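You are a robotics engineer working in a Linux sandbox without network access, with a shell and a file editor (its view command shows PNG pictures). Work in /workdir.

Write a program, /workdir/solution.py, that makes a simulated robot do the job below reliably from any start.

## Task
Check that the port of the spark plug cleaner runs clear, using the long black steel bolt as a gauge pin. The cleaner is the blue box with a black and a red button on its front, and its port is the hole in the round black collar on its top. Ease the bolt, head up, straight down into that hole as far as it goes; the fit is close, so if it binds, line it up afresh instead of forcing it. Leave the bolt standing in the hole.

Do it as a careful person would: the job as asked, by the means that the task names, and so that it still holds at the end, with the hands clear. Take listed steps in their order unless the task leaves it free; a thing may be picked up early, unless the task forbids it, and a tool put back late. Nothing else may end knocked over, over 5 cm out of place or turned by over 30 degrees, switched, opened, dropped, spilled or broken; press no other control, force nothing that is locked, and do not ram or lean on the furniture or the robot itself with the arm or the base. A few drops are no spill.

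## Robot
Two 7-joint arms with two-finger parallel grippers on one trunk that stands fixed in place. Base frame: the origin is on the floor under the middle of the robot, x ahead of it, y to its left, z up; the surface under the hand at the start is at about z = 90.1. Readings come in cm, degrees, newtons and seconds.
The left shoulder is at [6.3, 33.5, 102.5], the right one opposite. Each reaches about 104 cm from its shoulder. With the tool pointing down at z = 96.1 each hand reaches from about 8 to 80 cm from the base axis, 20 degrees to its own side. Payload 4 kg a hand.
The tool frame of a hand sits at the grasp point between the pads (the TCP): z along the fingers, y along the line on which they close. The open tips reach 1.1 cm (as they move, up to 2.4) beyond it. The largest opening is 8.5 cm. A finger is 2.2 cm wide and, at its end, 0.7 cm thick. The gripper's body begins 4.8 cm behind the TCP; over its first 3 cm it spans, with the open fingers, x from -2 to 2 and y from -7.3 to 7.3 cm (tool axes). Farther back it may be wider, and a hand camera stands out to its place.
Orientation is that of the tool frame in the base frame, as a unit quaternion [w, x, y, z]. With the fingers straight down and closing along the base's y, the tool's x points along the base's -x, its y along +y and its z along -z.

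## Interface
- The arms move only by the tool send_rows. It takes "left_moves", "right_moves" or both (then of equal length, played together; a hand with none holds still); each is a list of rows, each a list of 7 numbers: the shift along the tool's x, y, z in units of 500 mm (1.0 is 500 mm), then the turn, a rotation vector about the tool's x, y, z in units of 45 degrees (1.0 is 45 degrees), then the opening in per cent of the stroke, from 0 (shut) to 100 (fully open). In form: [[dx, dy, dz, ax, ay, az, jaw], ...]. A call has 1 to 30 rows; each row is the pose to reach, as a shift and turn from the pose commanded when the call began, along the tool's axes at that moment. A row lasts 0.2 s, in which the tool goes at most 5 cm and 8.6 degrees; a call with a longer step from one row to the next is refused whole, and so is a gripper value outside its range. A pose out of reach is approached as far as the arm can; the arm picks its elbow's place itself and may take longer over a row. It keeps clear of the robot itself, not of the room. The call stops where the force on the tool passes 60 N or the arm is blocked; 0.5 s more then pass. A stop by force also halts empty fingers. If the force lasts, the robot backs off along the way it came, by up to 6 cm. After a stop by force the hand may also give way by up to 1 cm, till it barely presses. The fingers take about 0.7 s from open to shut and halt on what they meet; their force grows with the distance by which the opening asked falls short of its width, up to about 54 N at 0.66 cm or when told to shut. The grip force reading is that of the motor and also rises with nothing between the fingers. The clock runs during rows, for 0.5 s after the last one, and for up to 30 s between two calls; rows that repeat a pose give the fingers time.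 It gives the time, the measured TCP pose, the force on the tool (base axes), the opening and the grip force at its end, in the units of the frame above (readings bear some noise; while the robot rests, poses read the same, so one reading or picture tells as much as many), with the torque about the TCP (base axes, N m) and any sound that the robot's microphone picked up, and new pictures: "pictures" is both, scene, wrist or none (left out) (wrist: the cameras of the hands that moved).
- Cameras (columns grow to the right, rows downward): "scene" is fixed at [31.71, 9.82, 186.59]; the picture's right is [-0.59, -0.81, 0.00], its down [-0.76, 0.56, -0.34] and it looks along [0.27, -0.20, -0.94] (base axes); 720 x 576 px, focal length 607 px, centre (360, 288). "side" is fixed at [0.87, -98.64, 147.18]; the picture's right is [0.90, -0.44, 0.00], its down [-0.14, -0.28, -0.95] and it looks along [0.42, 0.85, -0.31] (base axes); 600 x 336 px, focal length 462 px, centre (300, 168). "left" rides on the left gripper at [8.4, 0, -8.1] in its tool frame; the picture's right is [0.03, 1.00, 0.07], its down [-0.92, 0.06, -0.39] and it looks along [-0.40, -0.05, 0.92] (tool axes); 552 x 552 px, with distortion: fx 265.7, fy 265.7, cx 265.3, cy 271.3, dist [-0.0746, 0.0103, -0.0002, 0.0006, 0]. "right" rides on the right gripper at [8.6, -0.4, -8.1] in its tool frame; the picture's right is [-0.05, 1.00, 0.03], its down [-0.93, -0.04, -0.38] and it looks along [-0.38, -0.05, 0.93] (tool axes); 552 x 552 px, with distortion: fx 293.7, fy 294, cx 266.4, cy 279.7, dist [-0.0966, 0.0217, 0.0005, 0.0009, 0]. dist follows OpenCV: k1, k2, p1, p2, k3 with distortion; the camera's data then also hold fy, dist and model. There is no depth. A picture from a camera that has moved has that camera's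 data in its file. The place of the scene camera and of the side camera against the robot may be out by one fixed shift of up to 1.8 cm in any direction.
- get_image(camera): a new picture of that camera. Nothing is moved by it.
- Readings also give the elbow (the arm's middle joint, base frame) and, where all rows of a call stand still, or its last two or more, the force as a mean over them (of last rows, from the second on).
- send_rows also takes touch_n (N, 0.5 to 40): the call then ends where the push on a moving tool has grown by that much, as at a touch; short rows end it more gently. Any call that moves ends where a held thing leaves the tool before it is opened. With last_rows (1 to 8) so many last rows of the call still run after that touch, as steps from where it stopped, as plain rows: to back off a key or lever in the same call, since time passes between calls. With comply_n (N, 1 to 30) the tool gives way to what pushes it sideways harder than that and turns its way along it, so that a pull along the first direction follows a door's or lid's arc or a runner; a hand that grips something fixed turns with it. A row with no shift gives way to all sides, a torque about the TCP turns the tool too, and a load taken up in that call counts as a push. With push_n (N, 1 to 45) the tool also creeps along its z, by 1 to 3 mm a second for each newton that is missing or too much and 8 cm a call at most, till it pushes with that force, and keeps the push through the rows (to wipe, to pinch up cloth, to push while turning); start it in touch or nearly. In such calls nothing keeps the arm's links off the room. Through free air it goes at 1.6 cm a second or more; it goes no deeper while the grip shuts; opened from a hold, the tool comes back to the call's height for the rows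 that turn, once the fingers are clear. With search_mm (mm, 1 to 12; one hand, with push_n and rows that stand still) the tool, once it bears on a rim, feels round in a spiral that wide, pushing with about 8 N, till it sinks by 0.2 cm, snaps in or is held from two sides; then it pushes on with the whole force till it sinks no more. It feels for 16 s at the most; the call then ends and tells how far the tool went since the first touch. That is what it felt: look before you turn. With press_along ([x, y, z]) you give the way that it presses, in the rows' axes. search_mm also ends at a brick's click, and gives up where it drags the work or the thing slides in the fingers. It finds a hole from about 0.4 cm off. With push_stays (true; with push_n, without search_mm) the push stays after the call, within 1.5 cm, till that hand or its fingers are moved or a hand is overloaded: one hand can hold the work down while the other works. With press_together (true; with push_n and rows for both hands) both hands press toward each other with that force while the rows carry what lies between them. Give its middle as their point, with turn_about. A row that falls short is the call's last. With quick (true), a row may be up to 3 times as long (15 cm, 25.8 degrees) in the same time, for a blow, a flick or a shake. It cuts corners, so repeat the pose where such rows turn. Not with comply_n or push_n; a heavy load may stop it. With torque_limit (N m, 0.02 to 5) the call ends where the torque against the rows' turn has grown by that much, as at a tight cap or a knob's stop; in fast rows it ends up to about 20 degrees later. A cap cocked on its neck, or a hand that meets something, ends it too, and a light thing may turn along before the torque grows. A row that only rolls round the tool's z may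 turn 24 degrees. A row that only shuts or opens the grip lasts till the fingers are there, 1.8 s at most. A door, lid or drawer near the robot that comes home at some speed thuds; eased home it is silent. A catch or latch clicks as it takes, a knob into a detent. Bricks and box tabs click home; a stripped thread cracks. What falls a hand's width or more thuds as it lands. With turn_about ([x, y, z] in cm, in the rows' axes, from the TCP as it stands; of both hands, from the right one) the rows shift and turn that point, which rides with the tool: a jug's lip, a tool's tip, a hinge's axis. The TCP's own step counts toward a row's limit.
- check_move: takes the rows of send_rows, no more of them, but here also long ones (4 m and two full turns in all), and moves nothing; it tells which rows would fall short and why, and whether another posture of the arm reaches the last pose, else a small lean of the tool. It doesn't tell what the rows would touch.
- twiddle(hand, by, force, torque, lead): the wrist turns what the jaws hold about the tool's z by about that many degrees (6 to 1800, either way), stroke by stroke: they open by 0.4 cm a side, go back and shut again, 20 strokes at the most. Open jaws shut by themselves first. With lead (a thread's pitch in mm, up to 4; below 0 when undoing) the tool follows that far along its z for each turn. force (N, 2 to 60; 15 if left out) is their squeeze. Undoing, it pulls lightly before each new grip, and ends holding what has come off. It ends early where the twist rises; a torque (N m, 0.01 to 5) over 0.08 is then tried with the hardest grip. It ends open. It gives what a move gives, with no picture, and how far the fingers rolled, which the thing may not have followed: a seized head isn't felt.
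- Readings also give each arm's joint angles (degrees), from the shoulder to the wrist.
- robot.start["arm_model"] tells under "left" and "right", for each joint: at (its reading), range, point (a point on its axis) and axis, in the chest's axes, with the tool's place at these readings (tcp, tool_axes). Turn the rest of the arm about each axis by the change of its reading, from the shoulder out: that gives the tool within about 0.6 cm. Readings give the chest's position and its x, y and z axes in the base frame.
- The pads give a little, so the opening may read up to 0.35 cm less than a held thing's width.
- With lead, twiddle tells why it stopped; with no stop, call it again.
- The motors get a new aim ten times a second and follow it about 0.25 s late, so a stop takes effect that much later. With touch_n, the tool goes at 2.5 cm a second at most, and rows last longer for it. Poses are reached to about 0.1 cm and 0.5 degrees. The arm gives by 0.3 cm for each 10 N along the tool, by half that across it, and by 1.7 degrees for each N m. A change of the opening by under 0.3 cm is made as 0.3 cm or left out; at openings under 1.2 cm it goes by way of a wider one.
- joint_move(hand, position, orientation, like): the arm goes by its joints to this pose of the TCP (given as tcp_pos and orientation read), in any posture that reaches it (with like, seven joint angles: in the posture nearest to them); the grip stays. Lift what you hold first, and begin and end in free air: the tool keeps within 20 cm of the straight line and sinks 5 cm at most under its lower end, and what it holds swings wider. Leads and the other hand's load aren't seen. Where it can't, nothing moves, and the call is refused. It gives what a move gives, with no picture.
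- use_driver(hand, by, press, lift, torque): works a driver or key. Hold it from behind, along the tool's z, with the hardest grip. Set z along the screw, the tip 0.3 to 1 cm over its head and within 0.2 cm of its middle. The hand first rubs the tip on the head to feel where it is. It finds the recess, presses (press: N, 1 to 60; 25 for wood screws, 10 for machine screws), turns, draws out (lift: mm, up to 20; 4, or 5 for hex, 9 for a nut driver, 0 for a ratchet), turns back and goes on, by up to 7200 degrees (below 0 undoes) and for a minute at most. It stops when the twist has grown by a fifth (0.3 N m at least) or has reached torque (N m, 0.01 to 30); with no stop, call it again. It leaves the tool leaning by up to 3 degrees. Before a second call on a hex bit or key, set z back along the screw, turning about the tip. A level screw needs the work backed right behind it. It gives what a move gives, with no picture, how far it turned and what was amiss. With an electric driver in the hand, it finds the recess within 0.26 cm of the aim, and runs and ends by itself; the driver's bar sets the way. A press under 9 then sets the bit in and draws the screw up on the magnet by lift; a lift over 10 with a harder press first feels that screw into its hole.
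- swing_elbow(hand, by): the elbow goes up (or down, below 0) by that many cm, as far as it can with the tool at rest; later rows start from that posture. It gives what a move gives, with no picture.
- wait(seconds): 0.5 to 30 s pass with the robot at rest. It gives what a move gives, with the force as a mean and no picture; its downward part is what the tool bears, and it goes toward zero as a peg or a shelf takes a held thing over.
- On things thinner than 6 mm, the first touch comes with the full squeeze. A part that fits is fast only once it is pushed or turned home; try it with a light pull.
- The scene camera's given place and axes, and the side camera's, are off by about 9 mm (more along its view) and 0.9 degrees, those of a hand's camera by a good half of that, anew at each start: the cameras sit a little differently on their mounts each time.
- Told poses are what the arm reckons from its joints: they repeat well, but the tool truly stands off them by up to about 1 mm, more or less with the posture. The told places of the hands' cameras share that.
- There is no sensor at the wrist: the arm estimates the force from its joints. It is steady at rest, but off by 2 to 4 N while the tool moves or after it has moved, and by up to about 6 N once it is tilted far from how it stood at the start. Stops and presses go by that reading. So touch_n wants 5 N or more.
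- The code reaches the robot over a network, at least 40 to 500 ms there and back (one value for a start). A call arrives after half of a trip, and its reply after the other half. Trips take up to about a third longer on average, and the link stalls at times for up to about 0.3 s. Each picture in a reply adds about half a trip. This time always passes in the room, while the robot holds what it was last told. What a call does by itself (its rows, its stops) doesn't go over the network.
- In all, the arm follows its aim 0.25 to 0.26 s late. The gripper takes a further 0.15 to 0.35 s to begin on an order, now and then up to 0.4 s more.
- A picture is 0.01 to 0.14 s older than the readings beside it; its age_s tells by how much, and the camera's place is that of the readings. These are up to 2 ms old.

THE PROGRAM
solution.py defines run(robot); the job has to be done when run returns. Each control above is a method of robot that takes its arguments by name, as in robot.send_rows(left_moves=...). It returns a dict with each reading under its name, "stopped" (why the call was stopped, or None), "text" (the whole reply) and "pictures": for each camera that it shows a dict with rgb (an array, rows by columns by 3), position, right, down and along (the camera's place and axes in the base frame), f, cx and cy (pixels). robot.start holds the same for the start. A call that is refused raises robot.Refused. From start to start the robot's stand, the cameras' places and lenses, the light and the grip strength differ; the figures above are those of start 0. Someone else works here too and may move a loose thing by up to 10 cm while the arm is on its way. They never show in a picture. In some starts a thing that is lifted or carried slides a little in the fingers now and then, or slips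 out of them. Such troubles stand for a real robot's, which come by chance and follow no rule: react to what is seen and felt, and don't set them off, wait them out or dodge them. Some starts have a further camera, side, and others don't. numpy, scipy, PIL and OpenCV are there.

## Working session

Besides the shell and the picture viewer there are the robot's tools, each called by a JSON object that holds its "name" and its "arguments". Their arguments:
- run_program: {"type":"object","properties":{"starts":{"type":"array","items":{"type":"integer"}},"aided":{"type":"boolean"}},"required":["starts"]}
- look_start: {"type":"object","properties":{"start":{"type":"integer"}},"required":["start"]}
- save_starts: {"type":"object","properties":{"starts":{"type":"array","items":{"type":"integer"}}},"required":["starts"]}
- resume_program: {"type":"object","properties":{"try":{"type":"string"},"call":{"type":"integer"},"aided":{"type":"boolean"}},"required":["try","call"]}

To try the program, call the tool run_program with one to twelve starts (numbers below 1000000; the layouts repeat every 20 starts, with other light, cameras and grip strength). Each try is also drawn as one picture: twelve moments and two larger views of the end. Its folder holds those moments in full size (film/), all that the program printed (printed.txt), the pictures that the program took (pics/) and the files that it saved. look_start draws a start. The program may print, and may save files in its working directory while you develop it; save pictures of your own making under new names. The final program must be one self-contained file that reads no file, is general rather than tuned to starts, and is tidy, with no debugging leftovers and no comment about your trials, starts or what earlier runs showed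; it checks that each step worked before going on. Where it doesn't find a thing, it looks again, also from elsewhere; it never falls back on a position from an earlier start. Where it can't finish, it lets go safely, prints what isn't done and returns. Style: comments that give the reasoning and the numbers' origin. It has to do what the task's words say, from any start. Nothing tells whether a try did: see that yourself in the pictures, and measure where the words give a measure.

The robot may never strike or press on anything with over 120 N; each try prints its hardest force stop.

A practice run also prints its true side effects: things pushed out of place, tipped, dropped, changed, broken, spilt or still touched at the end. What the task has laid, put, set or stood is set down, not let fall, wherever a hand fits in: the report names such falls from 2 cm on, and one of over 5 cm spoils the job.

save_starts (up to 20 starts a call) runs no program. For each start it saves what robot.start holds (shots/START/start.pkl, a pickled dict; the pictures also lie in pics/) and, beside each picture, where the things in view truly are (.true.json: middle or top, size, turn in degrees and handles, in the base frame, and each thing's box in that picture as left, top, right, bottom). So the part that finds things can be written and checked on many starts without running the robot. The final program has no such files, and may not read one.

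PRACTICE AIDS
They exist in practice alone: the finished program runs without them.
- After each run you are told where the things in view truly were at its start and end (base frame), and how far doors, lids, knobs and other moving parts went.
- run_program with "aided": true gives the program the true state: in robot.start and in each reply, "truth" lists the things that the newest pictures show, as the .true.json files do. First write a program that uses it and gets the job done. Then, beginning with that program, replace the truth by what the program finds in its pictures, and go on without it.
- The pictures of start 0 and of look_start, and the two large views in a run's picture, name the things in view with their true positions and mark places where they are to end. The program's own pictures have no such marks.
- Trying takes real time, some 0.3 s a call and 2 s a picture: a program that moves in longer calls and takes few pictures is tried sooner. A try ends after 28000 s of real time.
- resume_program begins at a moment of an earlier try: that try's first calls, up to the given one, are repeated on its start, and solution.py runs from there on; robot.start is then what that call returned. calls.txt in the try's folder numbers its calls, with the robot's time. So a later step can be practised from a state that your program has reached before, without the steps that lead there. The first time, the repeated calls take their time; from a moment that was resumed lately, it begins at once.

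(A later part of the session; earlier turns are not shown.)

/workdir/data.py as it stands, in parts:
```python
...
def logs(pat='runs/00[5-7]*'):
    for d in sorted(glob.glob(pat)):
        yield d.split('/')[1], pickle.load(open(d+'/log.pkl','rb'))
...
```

View /workdir/pics/a.png

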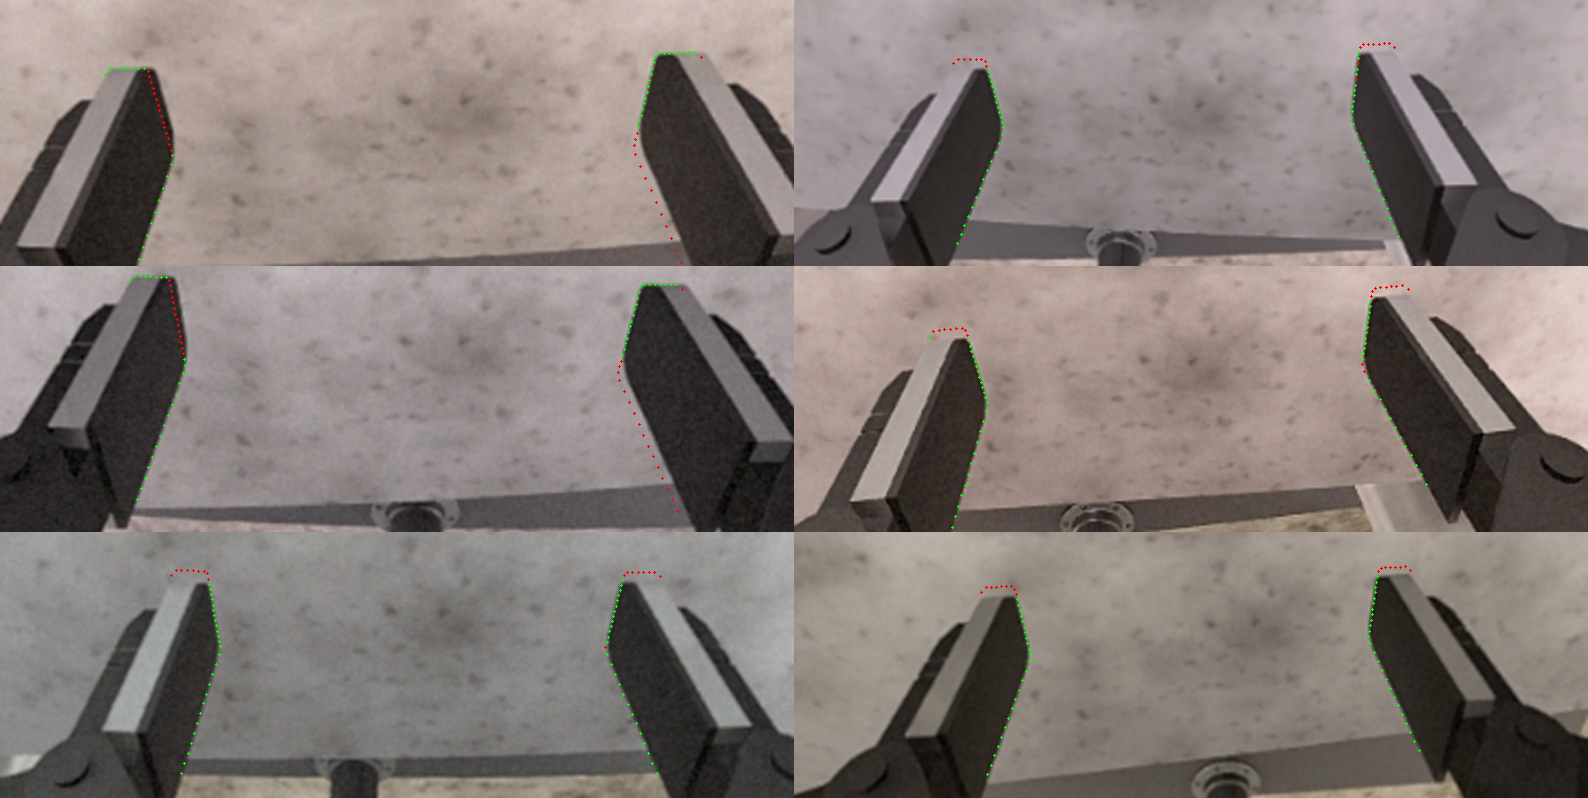

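```bash
cd /workdir && ls && cat vis.py && cat data.py util.py t1.py
```

```text
aided3.py
base.py
brief.py
data.py
pics
runs
sh.sh
shots
solution.py
start0
t1.py
util.py
vis.py
import itertools

import cv2
import numpy as np
from scipy.ndimage import map_coordinates
from scipy.optimize import least_squares
from scipy.spatial.transform import Rotation

UP = np.array([0.0, 0.0, 1.0])
BOLT_LENGTH, SHANK_LENGTH, SHANK_RADIUS, HEAD_RADIUS, HEAD_CHAMFER = 9.9, 9.0, 0.7, 1.21, 0.15
COLLAR_RADIUS, COLLAR_HEIGHT, HOLE_RADIUS = 2.2, 1.8, 0.95


def unit(v):
    return v / np.linalg.norm(v, axis=-1, keepdims=True)


def level(heading):
    """The level unit vector at this heading (degrees from the base's x)."""
    return np.array([np.cos(np.radians(heading)), np.sin(np.radians(heading)), 0.0])


def ring(radius, z, count=24, turn=0.0):
    a = np.radians(turn + np.arange(count) * 360 / count)
    return np.column_stack([radius * np.cos(a), radius * np.sin(a), np.full(count, z)])


def box(xs, ys, zs):
    return np.array(list(itertools.product(xs, ys, zs)), float)


class View:
    """One picture with its camera; `shift` corrects the camera's given place."""

    def __init__(self, picture, shift=0.0):
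        self.eye = np.asarray(picture["position"], float) + shift
        self.axes = np.array([picture[k] for k in ("right", "down", "along")], float)
        self.focal = np.array([picture["f"], picture.get("fy", picture["f"])])
        self.centre = np.array([picture["cx"], picture["cy"]])
        self.dist = np.asarray(picture.get("dist", np.zeros(5)), float)
        rgb = np.asarray(picture["rgb"], np.float32)
        self.grey = rgb.mean(axis=2)
        self.blue = np.maximum(rgb[..., 2] - 0.7 * rgb[..., 0], 0)

    def project(self, points):
        q = (points - self.eye) @ self.axes.T
        depth = np.maximum(q[..., 2], 0.1)
        x, y = np.clip(q[..., 0] / depth, -1.7, 1.7), np.clip(q[..., 1] / depth, -1.7, 1.7)
        k1, k2, p1, p2, k3 = self.dist
        r2 = x * x + y * y
        gain = 1 + r2 * (k1 + r2 * (k2 + r2 * k3))
        return self.centre + self.focal * np.stack(
            [x * gain + 2 * p1 * x * y + p2 * (r2 + 2 * x * x),
             y * gain + 2 * p2 * x * y + p1 * (r2 + 2 * y * y)], axis=-1)

    def shows(self, pixels):
        return np.all((pixels > 2) & (pixels < np.array(self.grey.shape[::-1]) - 3), axis=-1)


def sample(image, pixels):
    return map_coordinates(image, [pixels[..., 1], pixels[..., 0]], order=1, mode="nearest")


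def log_shade(image, blur):
    """Differences of this image are brightness ratios, whatever the light."""
    return np.log(cv2.GaussianBlur(image, (0, 0), blur) + 8)


class Outline:
    """The edge of a dark shape in one view."""

    def __init__(self, view, image, parts, covers=lambda q: []):
        self.view, self.image, self.parts, self.covers = view, image, parts, covers

    def trace(self, q):
        """Lays points along the visible edge for parameters q; returns their outward normals."""
        corners = [self.view.project(part).astype(np.float32) for part in self.parts(q)]
        hulls = [cv2.convexHull(c) for c in corners]
        hulls += [cv2.convexHull(self.view.project(c).astype(np.float32)) for c in self.covers(q)]
        marks, normals, first = [], [], 0
        for k, pixels in enumerate(corners):
            order = cv2.convexHull(pixels, returnPoints=False).ravel()
            for i, j in zip(order, np.roll(order, -1)):
                side = pixels[j] - pixels[i]
                length = np.linalg.norm(side)
                count = int(min(length / 2.5 + 0.7, 16))
                for share in (np.arange(count) + 0.5) / max(count, 1):
                    at = pixels[i] + share * side
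                    if self.view.shows(at) and all(cv2.pointPolygonTest(hull, at.tolist(), True) < -2
                                                   for hull in hulls[:k] + hulls[k + 1:]):
                        marks.append((first + i, first + j, share))
                        normals.append([side[1] / length, -side[0] / length])
            first += len(pixels)
        self.marks = np.reshape(marks, (-1, 3))
        self.normals = np.reshape(normals, (-1, 2))

    def pixels(self, q):
        corners = self.view.project(np.vstack(self.parts(q)))
        ends, share = corners[self.marks[:, :2].astype(int)], self.marks[:, 2:]
        return ends[:, 0] * (1 - share) + ends[:, 1] * share

    def search(self, q, offsets):
        """Tries all combinations of the offsets to q; returns the best one."""
        q = np.array(q, float)
        self.trace(q)
        if not len(self.marks):
            return q
        at = self.pixels(q)
        slopes = np.array([(self.pixels(q + step) - at) / 0.01 for step in 0.01 * np.eye(len(q))])
        tries = np.array(list(itertools.product(*offsets)))
        moved = at + np.tensordot(tries, slopes[:len(offsets)], 1)
        shade = log_shade(self.image, 1.0)
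        rise = sample(shade, moved + 2 * self.normals) - sample(shade, moved - 2 * self.normals)
        q[:len(offsets)] += tries[np.argmax(np.tanh(rise / 0.6).mean(axis=1))]
        return q

    def snap(self, q, reach):
        """Finds for each point the step from dark to light within `reach` pixels."""
        self.trace(q)
        at, steps = self.pixels(q), np.arange(-reach - 0.5, reach + 0.6, 0.25)
        across = at[:, None] + steps[:, None] * self.normals[:, None]
        image = cv2.GaussianBlur(self.image, (0, 0), 0.7)
        outer, inner = (sample(image, across + d * self.normals[:, None]) for d in (1, -1))
        best = np.argmax(outer - inner, axis=1)
        rows = np.arange(len(at))
        self.edges = across[rows, best]
        self.found = (np.abs(steps[best]) <= reach) & ((outer + 8) > 1.1 * (inner + 8))[rows, best]

    def misses(self, q):
        return np.sum((self.pixels(q) - self.edges) * self.normals, axis=1)[self.found]


def fit(outlines, q, expected, spread):
    """Fits parameters q to the edges."""
    def cost(q):
        misses = np.concatenate([outline.misses(q) for outline in outlines]) / 0.5
        return np.r_[np.sign(misses) * np.sqrt(np.log1p(misses ** 2)), (q - expected) / spread]

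    for reach in (5, 4, 3, 2, 2):
        for outline in outlines:
            outline.snap(q, reach)
        q = least_squares(cost, q, x_scale=spread, max_nfev=12).x
    hits = sum(np.sum(np.abs(outline.misses(q)) < 1) for outline in outlines)
    return q, hits / max(sum(len(outline.marks) for outline in outlines), 20)


def bolt_parts(middle, axis, roll, across):
    """The bolt's head and shank; `axis` points to the head."""
    frame = np.array([across, np.cross(axis, across), axis])
    head = np.vstack([ring(HEAD_RADIUS, SHANK_LENGTH, 6, roll),
                      ring(HEAD_RADIUS, BOLT_LENGTH - HEAD_CHAMFER, 6, roll),
                      ring(HEAD_RADIUS - HEAD_CHAMFER, BOLT_LENGTH, 6, roll)])
    shank = np.vstack([ring(SHANK_RADIUS - 0.1, 0, 16), ring(SHANK_RADIUS-.03, 0.15, 16), ring(SHANK_RADIUS, SHANK_LENGTH, 16)])
    return [middle + (part - BOLT_LENGTH / 2 * UP) @ frame for part in (head, shank)]


def span(limit, step):
    return np.linspace(-limit, limit, 2 * round(limit / step) + 1)
import glob,pickle,numpy as np,cv2
from scipy.spatial.transform import Rotation as Rot
def logs(pat='runs/00[5-7]*'):
    for d in sorted(glob.glob(pat)):
        yield d.split('/')[1], pickle.load(open(d+'/log.pkl','rb'))
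def pose(r,h):
    w,x,y,z=r[h+'_orientation']; return np.array(r[h+'_tcp_pos']),Rot.from_quat([x,y,z,w]).as_matrix()
def thing(l,name):
    for t in l[4] or []:
        if name in t['name']: return t
def draw(pic,outs,q,c,w,z,gamma=.7):
    c=np.round(c); w=np.array([w,w]) if np.isscalar(w) else np.array(w)
    im=cv2.getRectSubPix(pic['rgb'][:,:,::-1].copy(),tuple(int(a) for a in w),tuple(float(a) for a in c))
    im=cv2.resize((255*(im/255.)**gamma).astype(np.uint8),None,fx=z,fy=z,interpolation=cv2.INTER_CUBIC)
    for o in outs:
        px=o.pixels(q); m=np.abs(np.sum((px-o.edges)*o.normals,1))
        for p,f,mm in zip(px,o.found,m):
            cv2.circle(im,tuple(np.round((p-c+w/2)*z-.5).astype(int).tolist()),1,(0,255,0) if f and mm<1 else (0,0,255),-1)
    return im
import pickle,json,cv2,numpy as np
def load(s):
    d=pickle.load(open(f'shots/{s}/start.pkl','rb'))
    T={}
    for c in d['pictures']:
        t=json.load(open(f'shots/{s}/pics/000_{c}.true.json'))
        for x in t['things']: T[x['name']]=x
    return d,T
def proj(p,X):
    X=np.atleast_2d(X)-np.array(p['position'])
    x=X@np.array(p['right']);y=X@np.array(p['down']);z=X@np.array(p['along'])
    x=x/z;y=y/z
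    if 'dist' in p:
        k1,k2,p1,p2,k3=p['dist'];r2=x*x+y*y;g=1+k1*r2+k2*r2**2+k3*r2**3
        x,y=x*g+2*p1*x*y+p2*(r2+2*x*x),y*g+p1*(r2+2*y*y)+2*p2*x*y
    return np.c_[p['f']*x+p['cx'],p.get('fy',p['f'])*y+p['cy']]
def ray(p,uv):
    uv=np.array(uv,float).reshape(-1,1,2)
    K=np.array([[p['f'],0,p['cx']],[0,p.get('fy',p['f']),p['cy']],[0,0,1]])
    n=cv2.undistortPoints(uv,K,np.array(p.get('dist',np.zeros(5)),float)).reshape(-1,2)
    d=n[:,:1]*np.array(p['right'])+n[:,1:]*np.array(p['down'])+np.array(p['along'])
    return d/np.linalg.norm(d,axis=1,keepdims=True)
def tri(obs):
    A=np.zeros((3,3));b=np.zeros(3)
    for p,uv in obs:
        d=ray(p,uv)[0];M=np.eye(3)-np.outer(d,d);A+=M;b+=M@np.array(p['position'])
    return np.linalg.solve(A,b)
def crop(p,uv,w,z,gamma=1.0):
    im=cv2.getRectSubPix(p['rgb'][:,:,::-1].copy(),(w,w) if np.isscalar(w) else w,(float(round(uv[0])),float(round(uv[1]))))
    im=(255*(im/255.)**gamma).astype(np.uint8)
    return cv2.resize(im,None,fx=z,fy=z,interpolation=cv2.INTER_CUBIC)
from vis import *; from data import *
import time
np.set_printoptions(suppress=True,precision=2,linewidth=150)
ims=[];Q=[]
sizes=set()
for name,L in logs():
    for l in L:
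        for t in l[4] or []:
            if 'size' in t and ('bulb' in t['name'] or 'bolt' in t['name'] or 'port' in t['name'] or 'spark plug' in t['name']): sizes.add((t['name'],tuple(t['size'])))
    done=set()
    for l in L:
        if l[0] in ('b16','park','b0') and l[0] not in done:
            done.add(l[0])
            h=l[1];P,R=pose(l[3],h);v=View(l[2]);w=l[3][h+'_grip_width']/2
            parts=lambda q:[P+(box((-1.1,1.1),(s*w,s*(w+.7)),(-2.5,1.1))-q)@R.T for s in (1,-1)]
            cov=lambda q:[P+(box((-1.4,1.4),(s*(w+.65),s*(w+3)),(-6,.5))-q)@R.T for s in (1,-1)]+[P+(box((-2,2),(s*(w-.1),s*(w+3)),(-6,-2.2))-q)@R.T for s in (1,-1)]
            o=Outline(v,v.grey,parts,cov);t=time.time()
            q=o.search([0,0,0],[span(1.2,.12)]*3)
            q,g=fit([o],q,np.zeros(3),np.full(3,.5)); print(name,l[0],h,q,round(g,2),len(o.marks),round(time.time()-t,2))
            if l[0]=='b16':
                Q.append(q)
                ims.append(draw(l[2],[o],q,v.project(P),(361,121),2.2))
print(np.mean(Q,0),np.std(Q,0)); print(sizes)
cv2.imwrite('pics/a.png',np.vstack([np.hstack(ims[i:i+2]) for i in (0,2,4)]))
```

```bash
cd /workdir && cat aided3.py && ls runs && cat brief.py sh.sh
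```

```text
import numpy as np, cv2, pickle
from scipy.spatial.transform import Rotation as Rot
UP = np.array([0, 0, 1.])
OUT = []; LOG = []
def say(*a): OUT.append(' '.join(str(x) for x in a))
def level(h): return np.array([np.cos(np.radians(h)), np.sin(np.radians(h)), 0.0])
def axes(heading, dip):
    d = np.radians(dip); f = level(heading)
    z = f * np.cos(d) - UP * np.sin(d); x = f * np.sin(d) + UP * np.cos(d)
    return np.column_stack([x, np.cross(z, x), z])
def wrap(a): return (a + 180) % 360 - 180
class Lost(Exception): pass
class Hand:
    def __init__(s, robot, side):
        s.robot, s.side = robot, side; s.sign = 1 if side == 'left' else -1
        s.shoulder = np.array([6.3, 33.5 * s.sign, 102.5]); s.read(robot.start)
        s.p, s.R = s.pos.copy(), s.rot.copy(); s.heading = -180. * s.sign; s.dip = 90.; s.jaw = 100
    def read(s, r):
        s.last = r; w, x, y, z = r[s.side + '_orientation']
        s.pos = np.array(r[s.side + '_tcp_pos']); s.rot = Rot.from_quat([x, y, z, w]).as_matrix()
    def az(s, p): return np.degrees(np.arctan2(p[1] - s.shoulder[1], p[0] - s.shoulder[0]))
    def go(s, p=None, heading=None, dip=None, jaw=None, step=3.5, **kw):
        p = s.p if p is None else np.array(p, float)
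        heading = s.heading if heading is None else s.az(p) + wrap(heading - s.az(p)); dip = s.dip if dip is None else dip
        if jaw is not None: s.jaw = jaw
        a = np.r_[s.p, s.heading, s.dip]; b = np.r_[p, heading, dip]
        n = max(1, int(np.ceil(max(np.linalg.norm((b - a)[:3]) / step, np.linalg.norm((b - a)[3:]) / 7.5))))
        path = np.linspace(a, b, n + 1)[1:]
        for k in range(0, n, 30):
            part = path[k:k + 30]
            rows = [np.r_[s.R.T @ (q[:3] - s.p) / 50, Rot.from_matrix(s.R.T @ axes(*q[3:])).as_rotvec(degrees=True) / 45, s.jaw].tolist() for q in part]
            r = s.robot.send_rows(**{s.side + '_moves': rows}, **kw); s.read(r)
            s.p, s.heading, s.dip = part[-1][:3].copy(), *part[-1][3:]; s.R = axes(s.heading, s.dip)
            say(s.side, 't', r['t'], s.pos, 'err', np.round(s.pos - s.p, 2), np.round(Rot.from_matrix(s.rot @ s.R.T).as_rotvec(degrees=True), 1), 'F', r[s.side + '_ft_force'], 'w', r[s.side + '_grip_width'], 'q', np.round(r[s.side + '_joint angles']), 'elb', np.round(r[s.side + '_elbow']), r['stopped'])
            if r['stopped']:
                if 'as was asked' in r['stopped']: s.p[2] = s.pos[2]; break
                s.sync(); raise Lost(r['stopped'])
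            if np.linalg.norm(s.pos - s.p) > 1: s.sync(); raise Lost('short')
    def sync(s):
        s.p, s.R = s.pos.copy(), s.rot.copy()
        hd = np.degrees(np.arctan2(s.R[0, 1], -s.R[1, 1])); s.heading = s.az(s.p) + wrap(hd - s.az(s.p))
        s.dip = np.degrees(np.arctan2(-s.R[2, 2], s.R[2, 0]))
    def park(s):
        x, y, z, w = Rot.from_matrix(axes(0, 90)).as_quat()
        r = s.robot.joint_move(hand=s.side, position=[42, 40. * s.sign, 122], orientation=[w, x, y, z], like=[-10, 10, 0, 68, 0, 102, 10]); s.read(r); s.sync()
        say('park', r['t'], s.pos, s.heading, s.dip, r[s.side + '_joint angles'], r['stopped'])
    def shot(s, tag, cam=None):
        cam = cam or s.side
        r = s.robot.get_image(camera=cam)
        LOG.append((tag, cam, r['pictures'][cam], {k: v for k, v in s.last.items() if k != 'pictures'}, r.get('truth')))
        for t in r.get('truth') or []:
            if 'bolt' in t['name']:
                say('   ', tag, t['centre'], t['yaw'], t['tilt'], t['size'], np.round(s.rot.T @ (np.array(t['centre']) - s.pos), 2)); return t
        say('   ', tag, None)

def run(robot):
    np.set_printoptions(suppress=True)
    try: run2(robot)
    finally:
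        open('out.txt', 'w').write('\n'.join(OUT) + '\n'); pickle.dump(LOG, open('log.pkl', 'wb'))


def run2(robot):
    T = {t['name']: t for t in robot.start['truth']}
    for c in robot.start['pictures']: LOG.append(('start_' + c, c, robot.start['pictures'][c], {k: v for k, v in robot.start.items() if k != 'pictures'}, robot.start['truth']))
    port = np.array(T['plug port']['top']); b = T['long M14 bolt']; ph = T['plug port']['yaw'] + 90
    table = port[2] - 9; home = np.array(b['centre'])
    h, o = Hand(robot, 'left'), Hand(robot, 'right')
    if home[1] < -3: h, o = o, h
    o.park(); h.park(); h.shot('park'); o.shot('opark'); h.shot('scene', 'scene')
    def held(tag):
        b = h.shot(tag)
        if h.last[h.side + '_grip_width'] < 1.3: raise Lost('width')
        return b
    for attempt in range(3):
        try:
            bolt = np.array(b['centre']); hd = b['yaw'] + 90
            if bolt[0] > port[0] - 21 or bolt[2] > table + 1.5: say('GIVE UP'); return
            h.go(bolt + 16 * UP, hd, 90, jaw=100); b = h.shot('b16') or b
            for k in (7, 2, 2):
                bolt = np.array(b['centre']); hd = b['yaw'] + 90
                p = bolt + level(hd) * 1.4 - 1.9 * axes(hd, 94)[:, 2]
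                h.go(p + k * UP, hd, 94, jaw=40); b = h.shot('b%d' % k) or b
                if k == 2 and np.linalg.norm(bolt - b['centre']) < .3: break
            h.go(p - 1.5 * UP, step=0.3, touch_n=6); say('touch', h.pos[2] - table)
            h.go(h.p + 0.2 * UP); h.go(jaw=13); say('grip', h.last[h.side + '_gripper_force'])
            if h.last[h.side + '_grip_width'] < 1.3: raise Lost('width')
            h.go(h.p + 2.5 * UP); held('lift')
            az = h.az(home); spot = h.shoulder * [1, 1, 0] + 61 * level(az) + table * UP
            h.go(spot + 5 * UP, az); held('turned')
            h.go(spot + 10 * UP, az, 6); held('up')
            h.go(spot + 5.5 * UP, step=0.3, touch_n=6); held('stood')
            h.go(jaw=21); h.go(h.p + 1.1 * level(az) + 0.8 * UP, step=0.4); h.shot('loose'); h.go(jaw=13); held('regrip')
            h.go(spot + 20 * UP + [3, 0, 0], (az + ph) / 2)
            f = level(ph)
            h.go(port - 18 * f + 11 * UP, ph); held('far')
            h.go(port - 6 * f + 11 * UP, ph); b = held('near')
            h.go(h.p + (port - np.array(b['centre'])) * [1, 1, 0]); b = held('hov')
            h.go(h.p + (port - np.array(b['centre'])) * [1, 1, 0] - 1.2 * UP); b = held('hov2')
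            h.go(h.p - 4 * UP, step=0.25, touch_n=6); h.shot('in')
            h.go(jaw=50); h.go(h.p - 8 * h.R[:, 2]); h.shot('end')
            return
        except Lost as e:
            say('LOST', e)
            if h.p[0] > port[0] - 20: h.go([port[0] - 22, h.p[1], h.p[2]])
            h.go([45, 20 * h.sign, table + 28], h.az(h.p), 70, jaw=100); b = h.shot('lost'); b = h.shot('lost_scene', 'scene') or b
            if not b: return
002_start0
003_start2
004_start2
005_start25
005_start29
005_start32
005_start34
005_start41
005_start48
006_start103
006_start104
006_start106
006_start107
006_start110
006_start111
006_start113
006_start115
006_start25
006_start32
007_start104
007_start106
007_start113
007_start115
007_start32
import sys,re
for f in sys.argv[1:]:
    print('==',f); t=w=''
    for l in open(f):
        l=l.rstrip()
        m=re.match(r'(left|right) t ([\d.]+).* w ([\d.]+)',l)
        if m: t,w=m[2],m[3]; continue
        if re.match(r'\s+(park|opark|scene|b16|b7|lost )',l) or l.startswith('park'): continue
        print(t,'w',w,re.sub(r'\s+',' ',l.replace('[2.4, 2.1, 9.9]',''))[:110])
#!/bin/bash
sed 's/ \[2.4, 2.1, 9.9\]//; s/ F \[[^]]*\]//; s/ elb \[[^]]*\]//; s/ None$//; s/\. / /g; s/  */ /g; s/; the commanded pose.*//; s/the force on the tool changed by as much as was asked/touch/' "$@"
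```

View /workdir/start0/pics/000_scene.png

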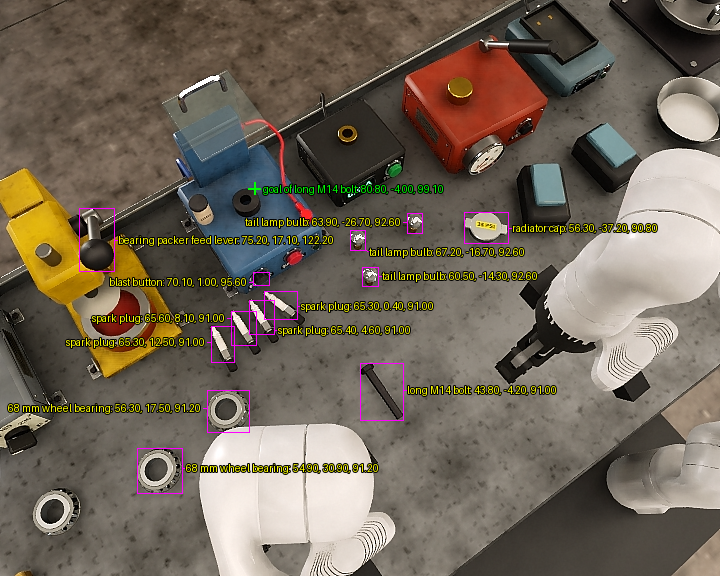

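View /workdir/pics/a.png

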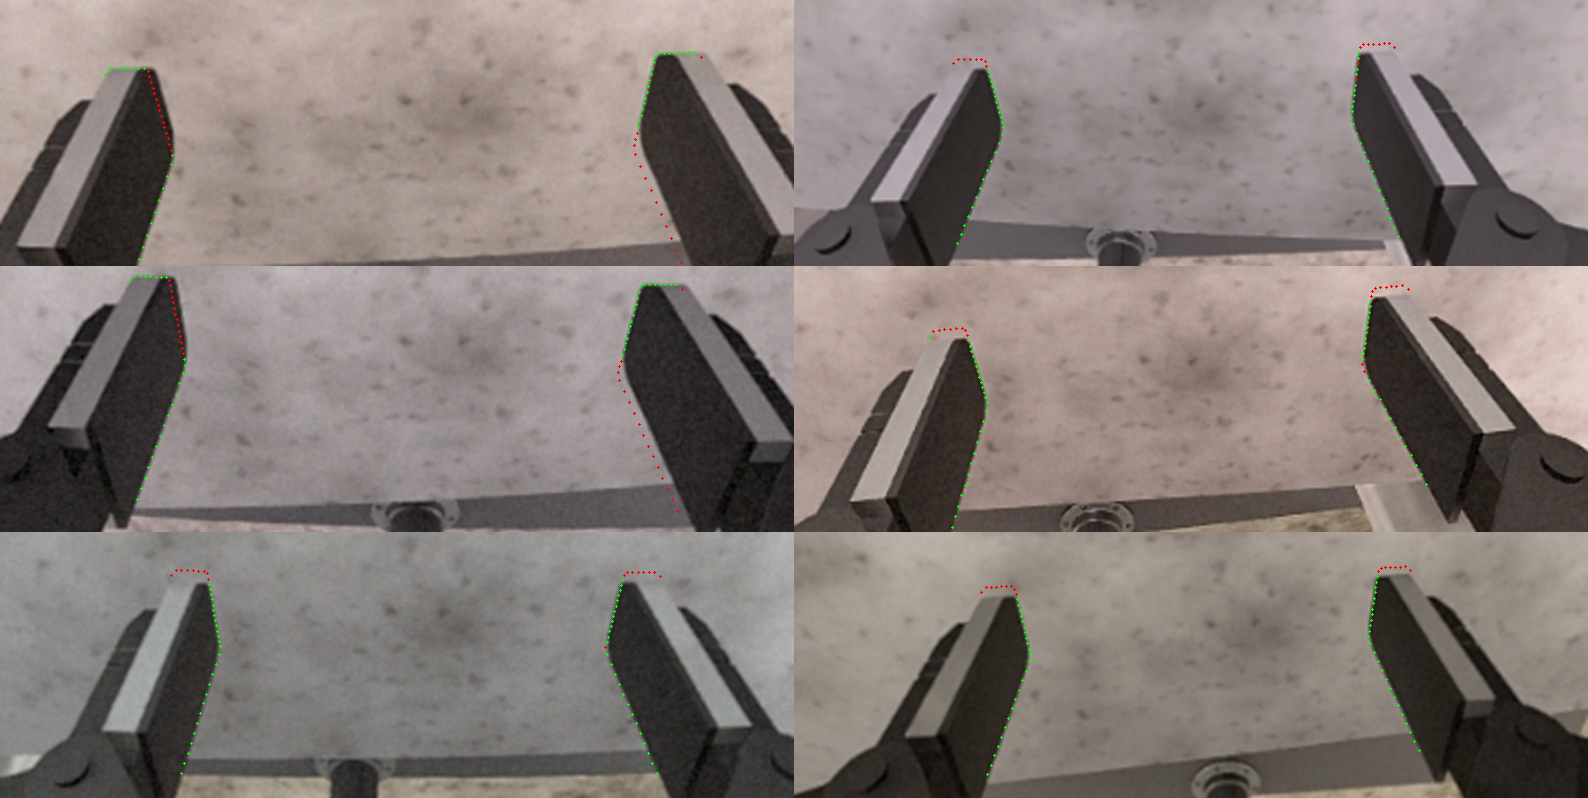

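```bash
cd /workdir && python3 -c "
from data import *
for n,L in logs():
    print(n,[l[0] for l in L if not l[0].startswith('start')])
"; ls pics
```

```text
005_start25 ['b90', 'b0', 'p1', 'p2', 'b16', 'b7', 'b2', 'held', 'lift', 'up', 'upr', 'lost']
005_start29 ['b90', 'b0', 'p1', 'p2', 'b16', 'b7', 'b2', 'held', 'lift', 'up', 'upr', 'near', 'nearr', 'o0', 'o1', 'hov', 'o2', 'hov2', 'o3', 'in', 'end', 'endl']
005_start32 ['b90', 'b0', 'p1', 'p2', 'b16', 'b7', 'b2', 'held', 'lift', 'up', 'upr', 'lost']
005_start34 ['b90', 'b0', 'p1', 'p2', 'b16', 'b7', 'b2', 'held', 'lift', 'up', 'upr', 'near', 'nearr', 'o0', 'o1', 'hov', 'o2', 'hov2', 'o3', 'in', 'end', 'endl']
005_start41 ['b90', 'b0', 'p1', 'p2', 'b16', 'b7', 'b2', 'held', 'lift', 'up', 'upr', 'near', 'nearr', 'o0', 'o1', 'hov', 'o2', 'hov2', 'o3', 'in', 'end', 'endl']
005_start48 ['b90', 'b0', 'p1', 'p2', 'b16', 'b7', 'b2', 'held', 'lift', 'up', 'upr', 'near', 'nearr', 'o0', 'o1', 'hov', 'o2', 'hov2', 'o3', 'in', 'end', 'endl']
006_start103 ['b16', 'b7', 'b2', 'lift', 'turned', 'up', 'far', 'side', 'near', 'lost', 'lost_scene', 'b16', 'b7', 'b2', 'lift', 'turned', 'up', 'far', 'side', 'near', 'lost', 'lost_scene', 'b16', 'b7', 'b2', 'lift', 'turned', 'up', 'far', 'side', 'near', 'hov', 'lost', 'lost_scene']
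006_start104 ['b16', 'b7', 'b2', 'lift', 'turned', 'up', 'far', 'side', 'near', 'hov', 'lost', 'lost_scene']
006_start106 ['b16', 'b7', 'b2', 'lift', 'turned', 'up', 'far', 'side', 'near', 'hov', 'hov2', 'in', 'end']
006_start107 ['b16', 'b7', 'b2', 'lift', 'turned', 'up', 'far', 'side', 'near', 'hov', 'hov2', 'in', 'end']
006_start110 ['b16', 'b7', 'b2', 'lift', 'turned', 'up', 'far', 'side', 'near', 'hov', 'hov2', 'in', 'end']
006_start111 ['b16', 'b7', 'b2', 'lift', 'turned', 'up', 'far', 'side', 'near', 'hov', 'hov2', 'in', 'end']
006_start113 ['b16', 'b7', 'b2', 'lost', 'lost_scene', 'b16', 'b7', 'b2', 'lift', 'turned', 'up', 'far', 'side', 'near', 'hov', 'hov2', 'in', 'end']
006_start115 ['b16', 'b7', 'b2', 'lift', 'turned', 'up', 'lost', 'lost_scene', 'b16', 'b7', 'b2', 'lift', 'turned', 'up', 'far', 'side', 'near', 'hov', 'hov2', 'in', 'end']
006_start25 ['b16', 'b7', 'b2', 'lift', 'turned', 'up', 'far', 'side', 'near', 'hov', 'hov2', 'in', 'end']
006_start32 ['b16', 'b7', 'b2', 'lift', 'lost', 'lost_scene', 'b16', 'b7', 'b2', 'lift', 'turned', 'up', 'far', 'side', 'near', 'hov', 'hov2', 'in', 'end']
007_start104 ['park', 'opark', 'scene', 'b16', 'b7', 'b2', 'lift', 'turned', 'up', 'stood', 'loose', 'regrip', 'far', 'near', 'hov', 'hov2', 'in', 'end']
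007_start106 ['park', 'opark', 'scene', 'b16', 'b7', 'b2', 'lift', 'turned', 'up', 'stood', 'loose', 'regrip', 'far', 'near', 'hov', 'hov2', 'in', 'end']
007_start113 ['park', 'opark', 'scene', 'b16', 'b7', 'b2', 'lift', 'turned', 'lost', 'lost_scene', 'b16', 'b7', 'b2', 'lift', 'turned', 'up', 'stood', 'lost', 'lost_scene']
007_start115 ['park', 'opark', 'scene', 'b16', 'b7', 'b2', 'b2', 'lift', 'turned', 'up', 'stood', 'loose', 'regrip', 'far', 'near', 'hov', 'hov2', 'in', 'end']
007_start32 ['park', 'opark', 'scene', 'b16', 'b7', 'b2', 'lift', 'turned', 'up', 'stood', 'loose', 'regrip', 'far', 'near', 'hov', 'hov2', 'in', 'end']
a.png
scenes0.png
scenes1.png
scenes2.png
scenes3.png
scenes4.png
sides.png
```

```bash
cd /workdir && python3 -c "
from data import *
for n,L in logs('runs/007_start106'):
    ims=[]
    for l in L:
        if l[0] in ('park','b16','b7','b2','up','stood','regrip','far','near','hov','in','end'):
            im=l[2]['rgb'][:,:,::-1].copy(); cv2.putText(im,l[0],(5,20),0,.7,(0,255,255),2); ims.append(cv2.resize(im,(460,460),interpolation=cv2.INTER_AREA))
    cv2.imwrite('pics/a.png',np.vstack([np.hstack(ims[i:i+4]) for i in (0,4,8)]))
"; python3 brief.py runs/007_start113/out.txt
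```

```text
== runs/007_start113/out.txt
23.2 w 3.43  b2 [50.1, -2.9, 90.0] -94.0 92 [-1.09 -0.04 4.06]
26.2 w 3.43 touch 2.480000000000004
28.8 w 1.4 grip 17.9
29.8 w 1.4  lift [50.1, -2.9, 92.5] -94.0 92 [-1.25 0.02 1.87]
31.8 w 1.4  turned [52.0, -4.6, 92.2] -130.0 92 [-1.32 -0.01 1.96]
35.5 w 1.13 LOST stopped in row 11 (left hand): the held thing left the tool; the commanded pose is now the measured one
41.4 w 8.5  lost_scene [56.6, -7.2, 90.0] 70.0 93 [15.69 13.29 34.29]
51.9 w 3.35  b2 [56.6, -7.2, 90.0] 70.0 93 [-1.24 0.07 4.01]
55.1 w 3.35 touch 2.490000000000009
57.5 w 1.33 grip 19.3
58.4 w 1.33  lift [56.6, -7.1, 92.5] 75.0 93 [-1.37 -0.06 1.74]
63.8 w 1.33  turned [52.0, -4.4, 92.3] -125.0 93 [-1.54 -0.01 1.86]
68.1 w 1.33  up [54.4, -6.5, 97.3] 165.0 4 [-1.6 0.09 1.75]
71.9 w 1.29  stood [54.5, -6.6, 94.1] 165.0 4 [-1.57 0.06 1.82]
71.9 w 1.29 LOST width
77.1 w 8.5  lost_scene [53.4, -4.2, 94.1] 155.0 0 [12.8 13.3 29.04]
77.1 w 8.5 GIVE UP
```

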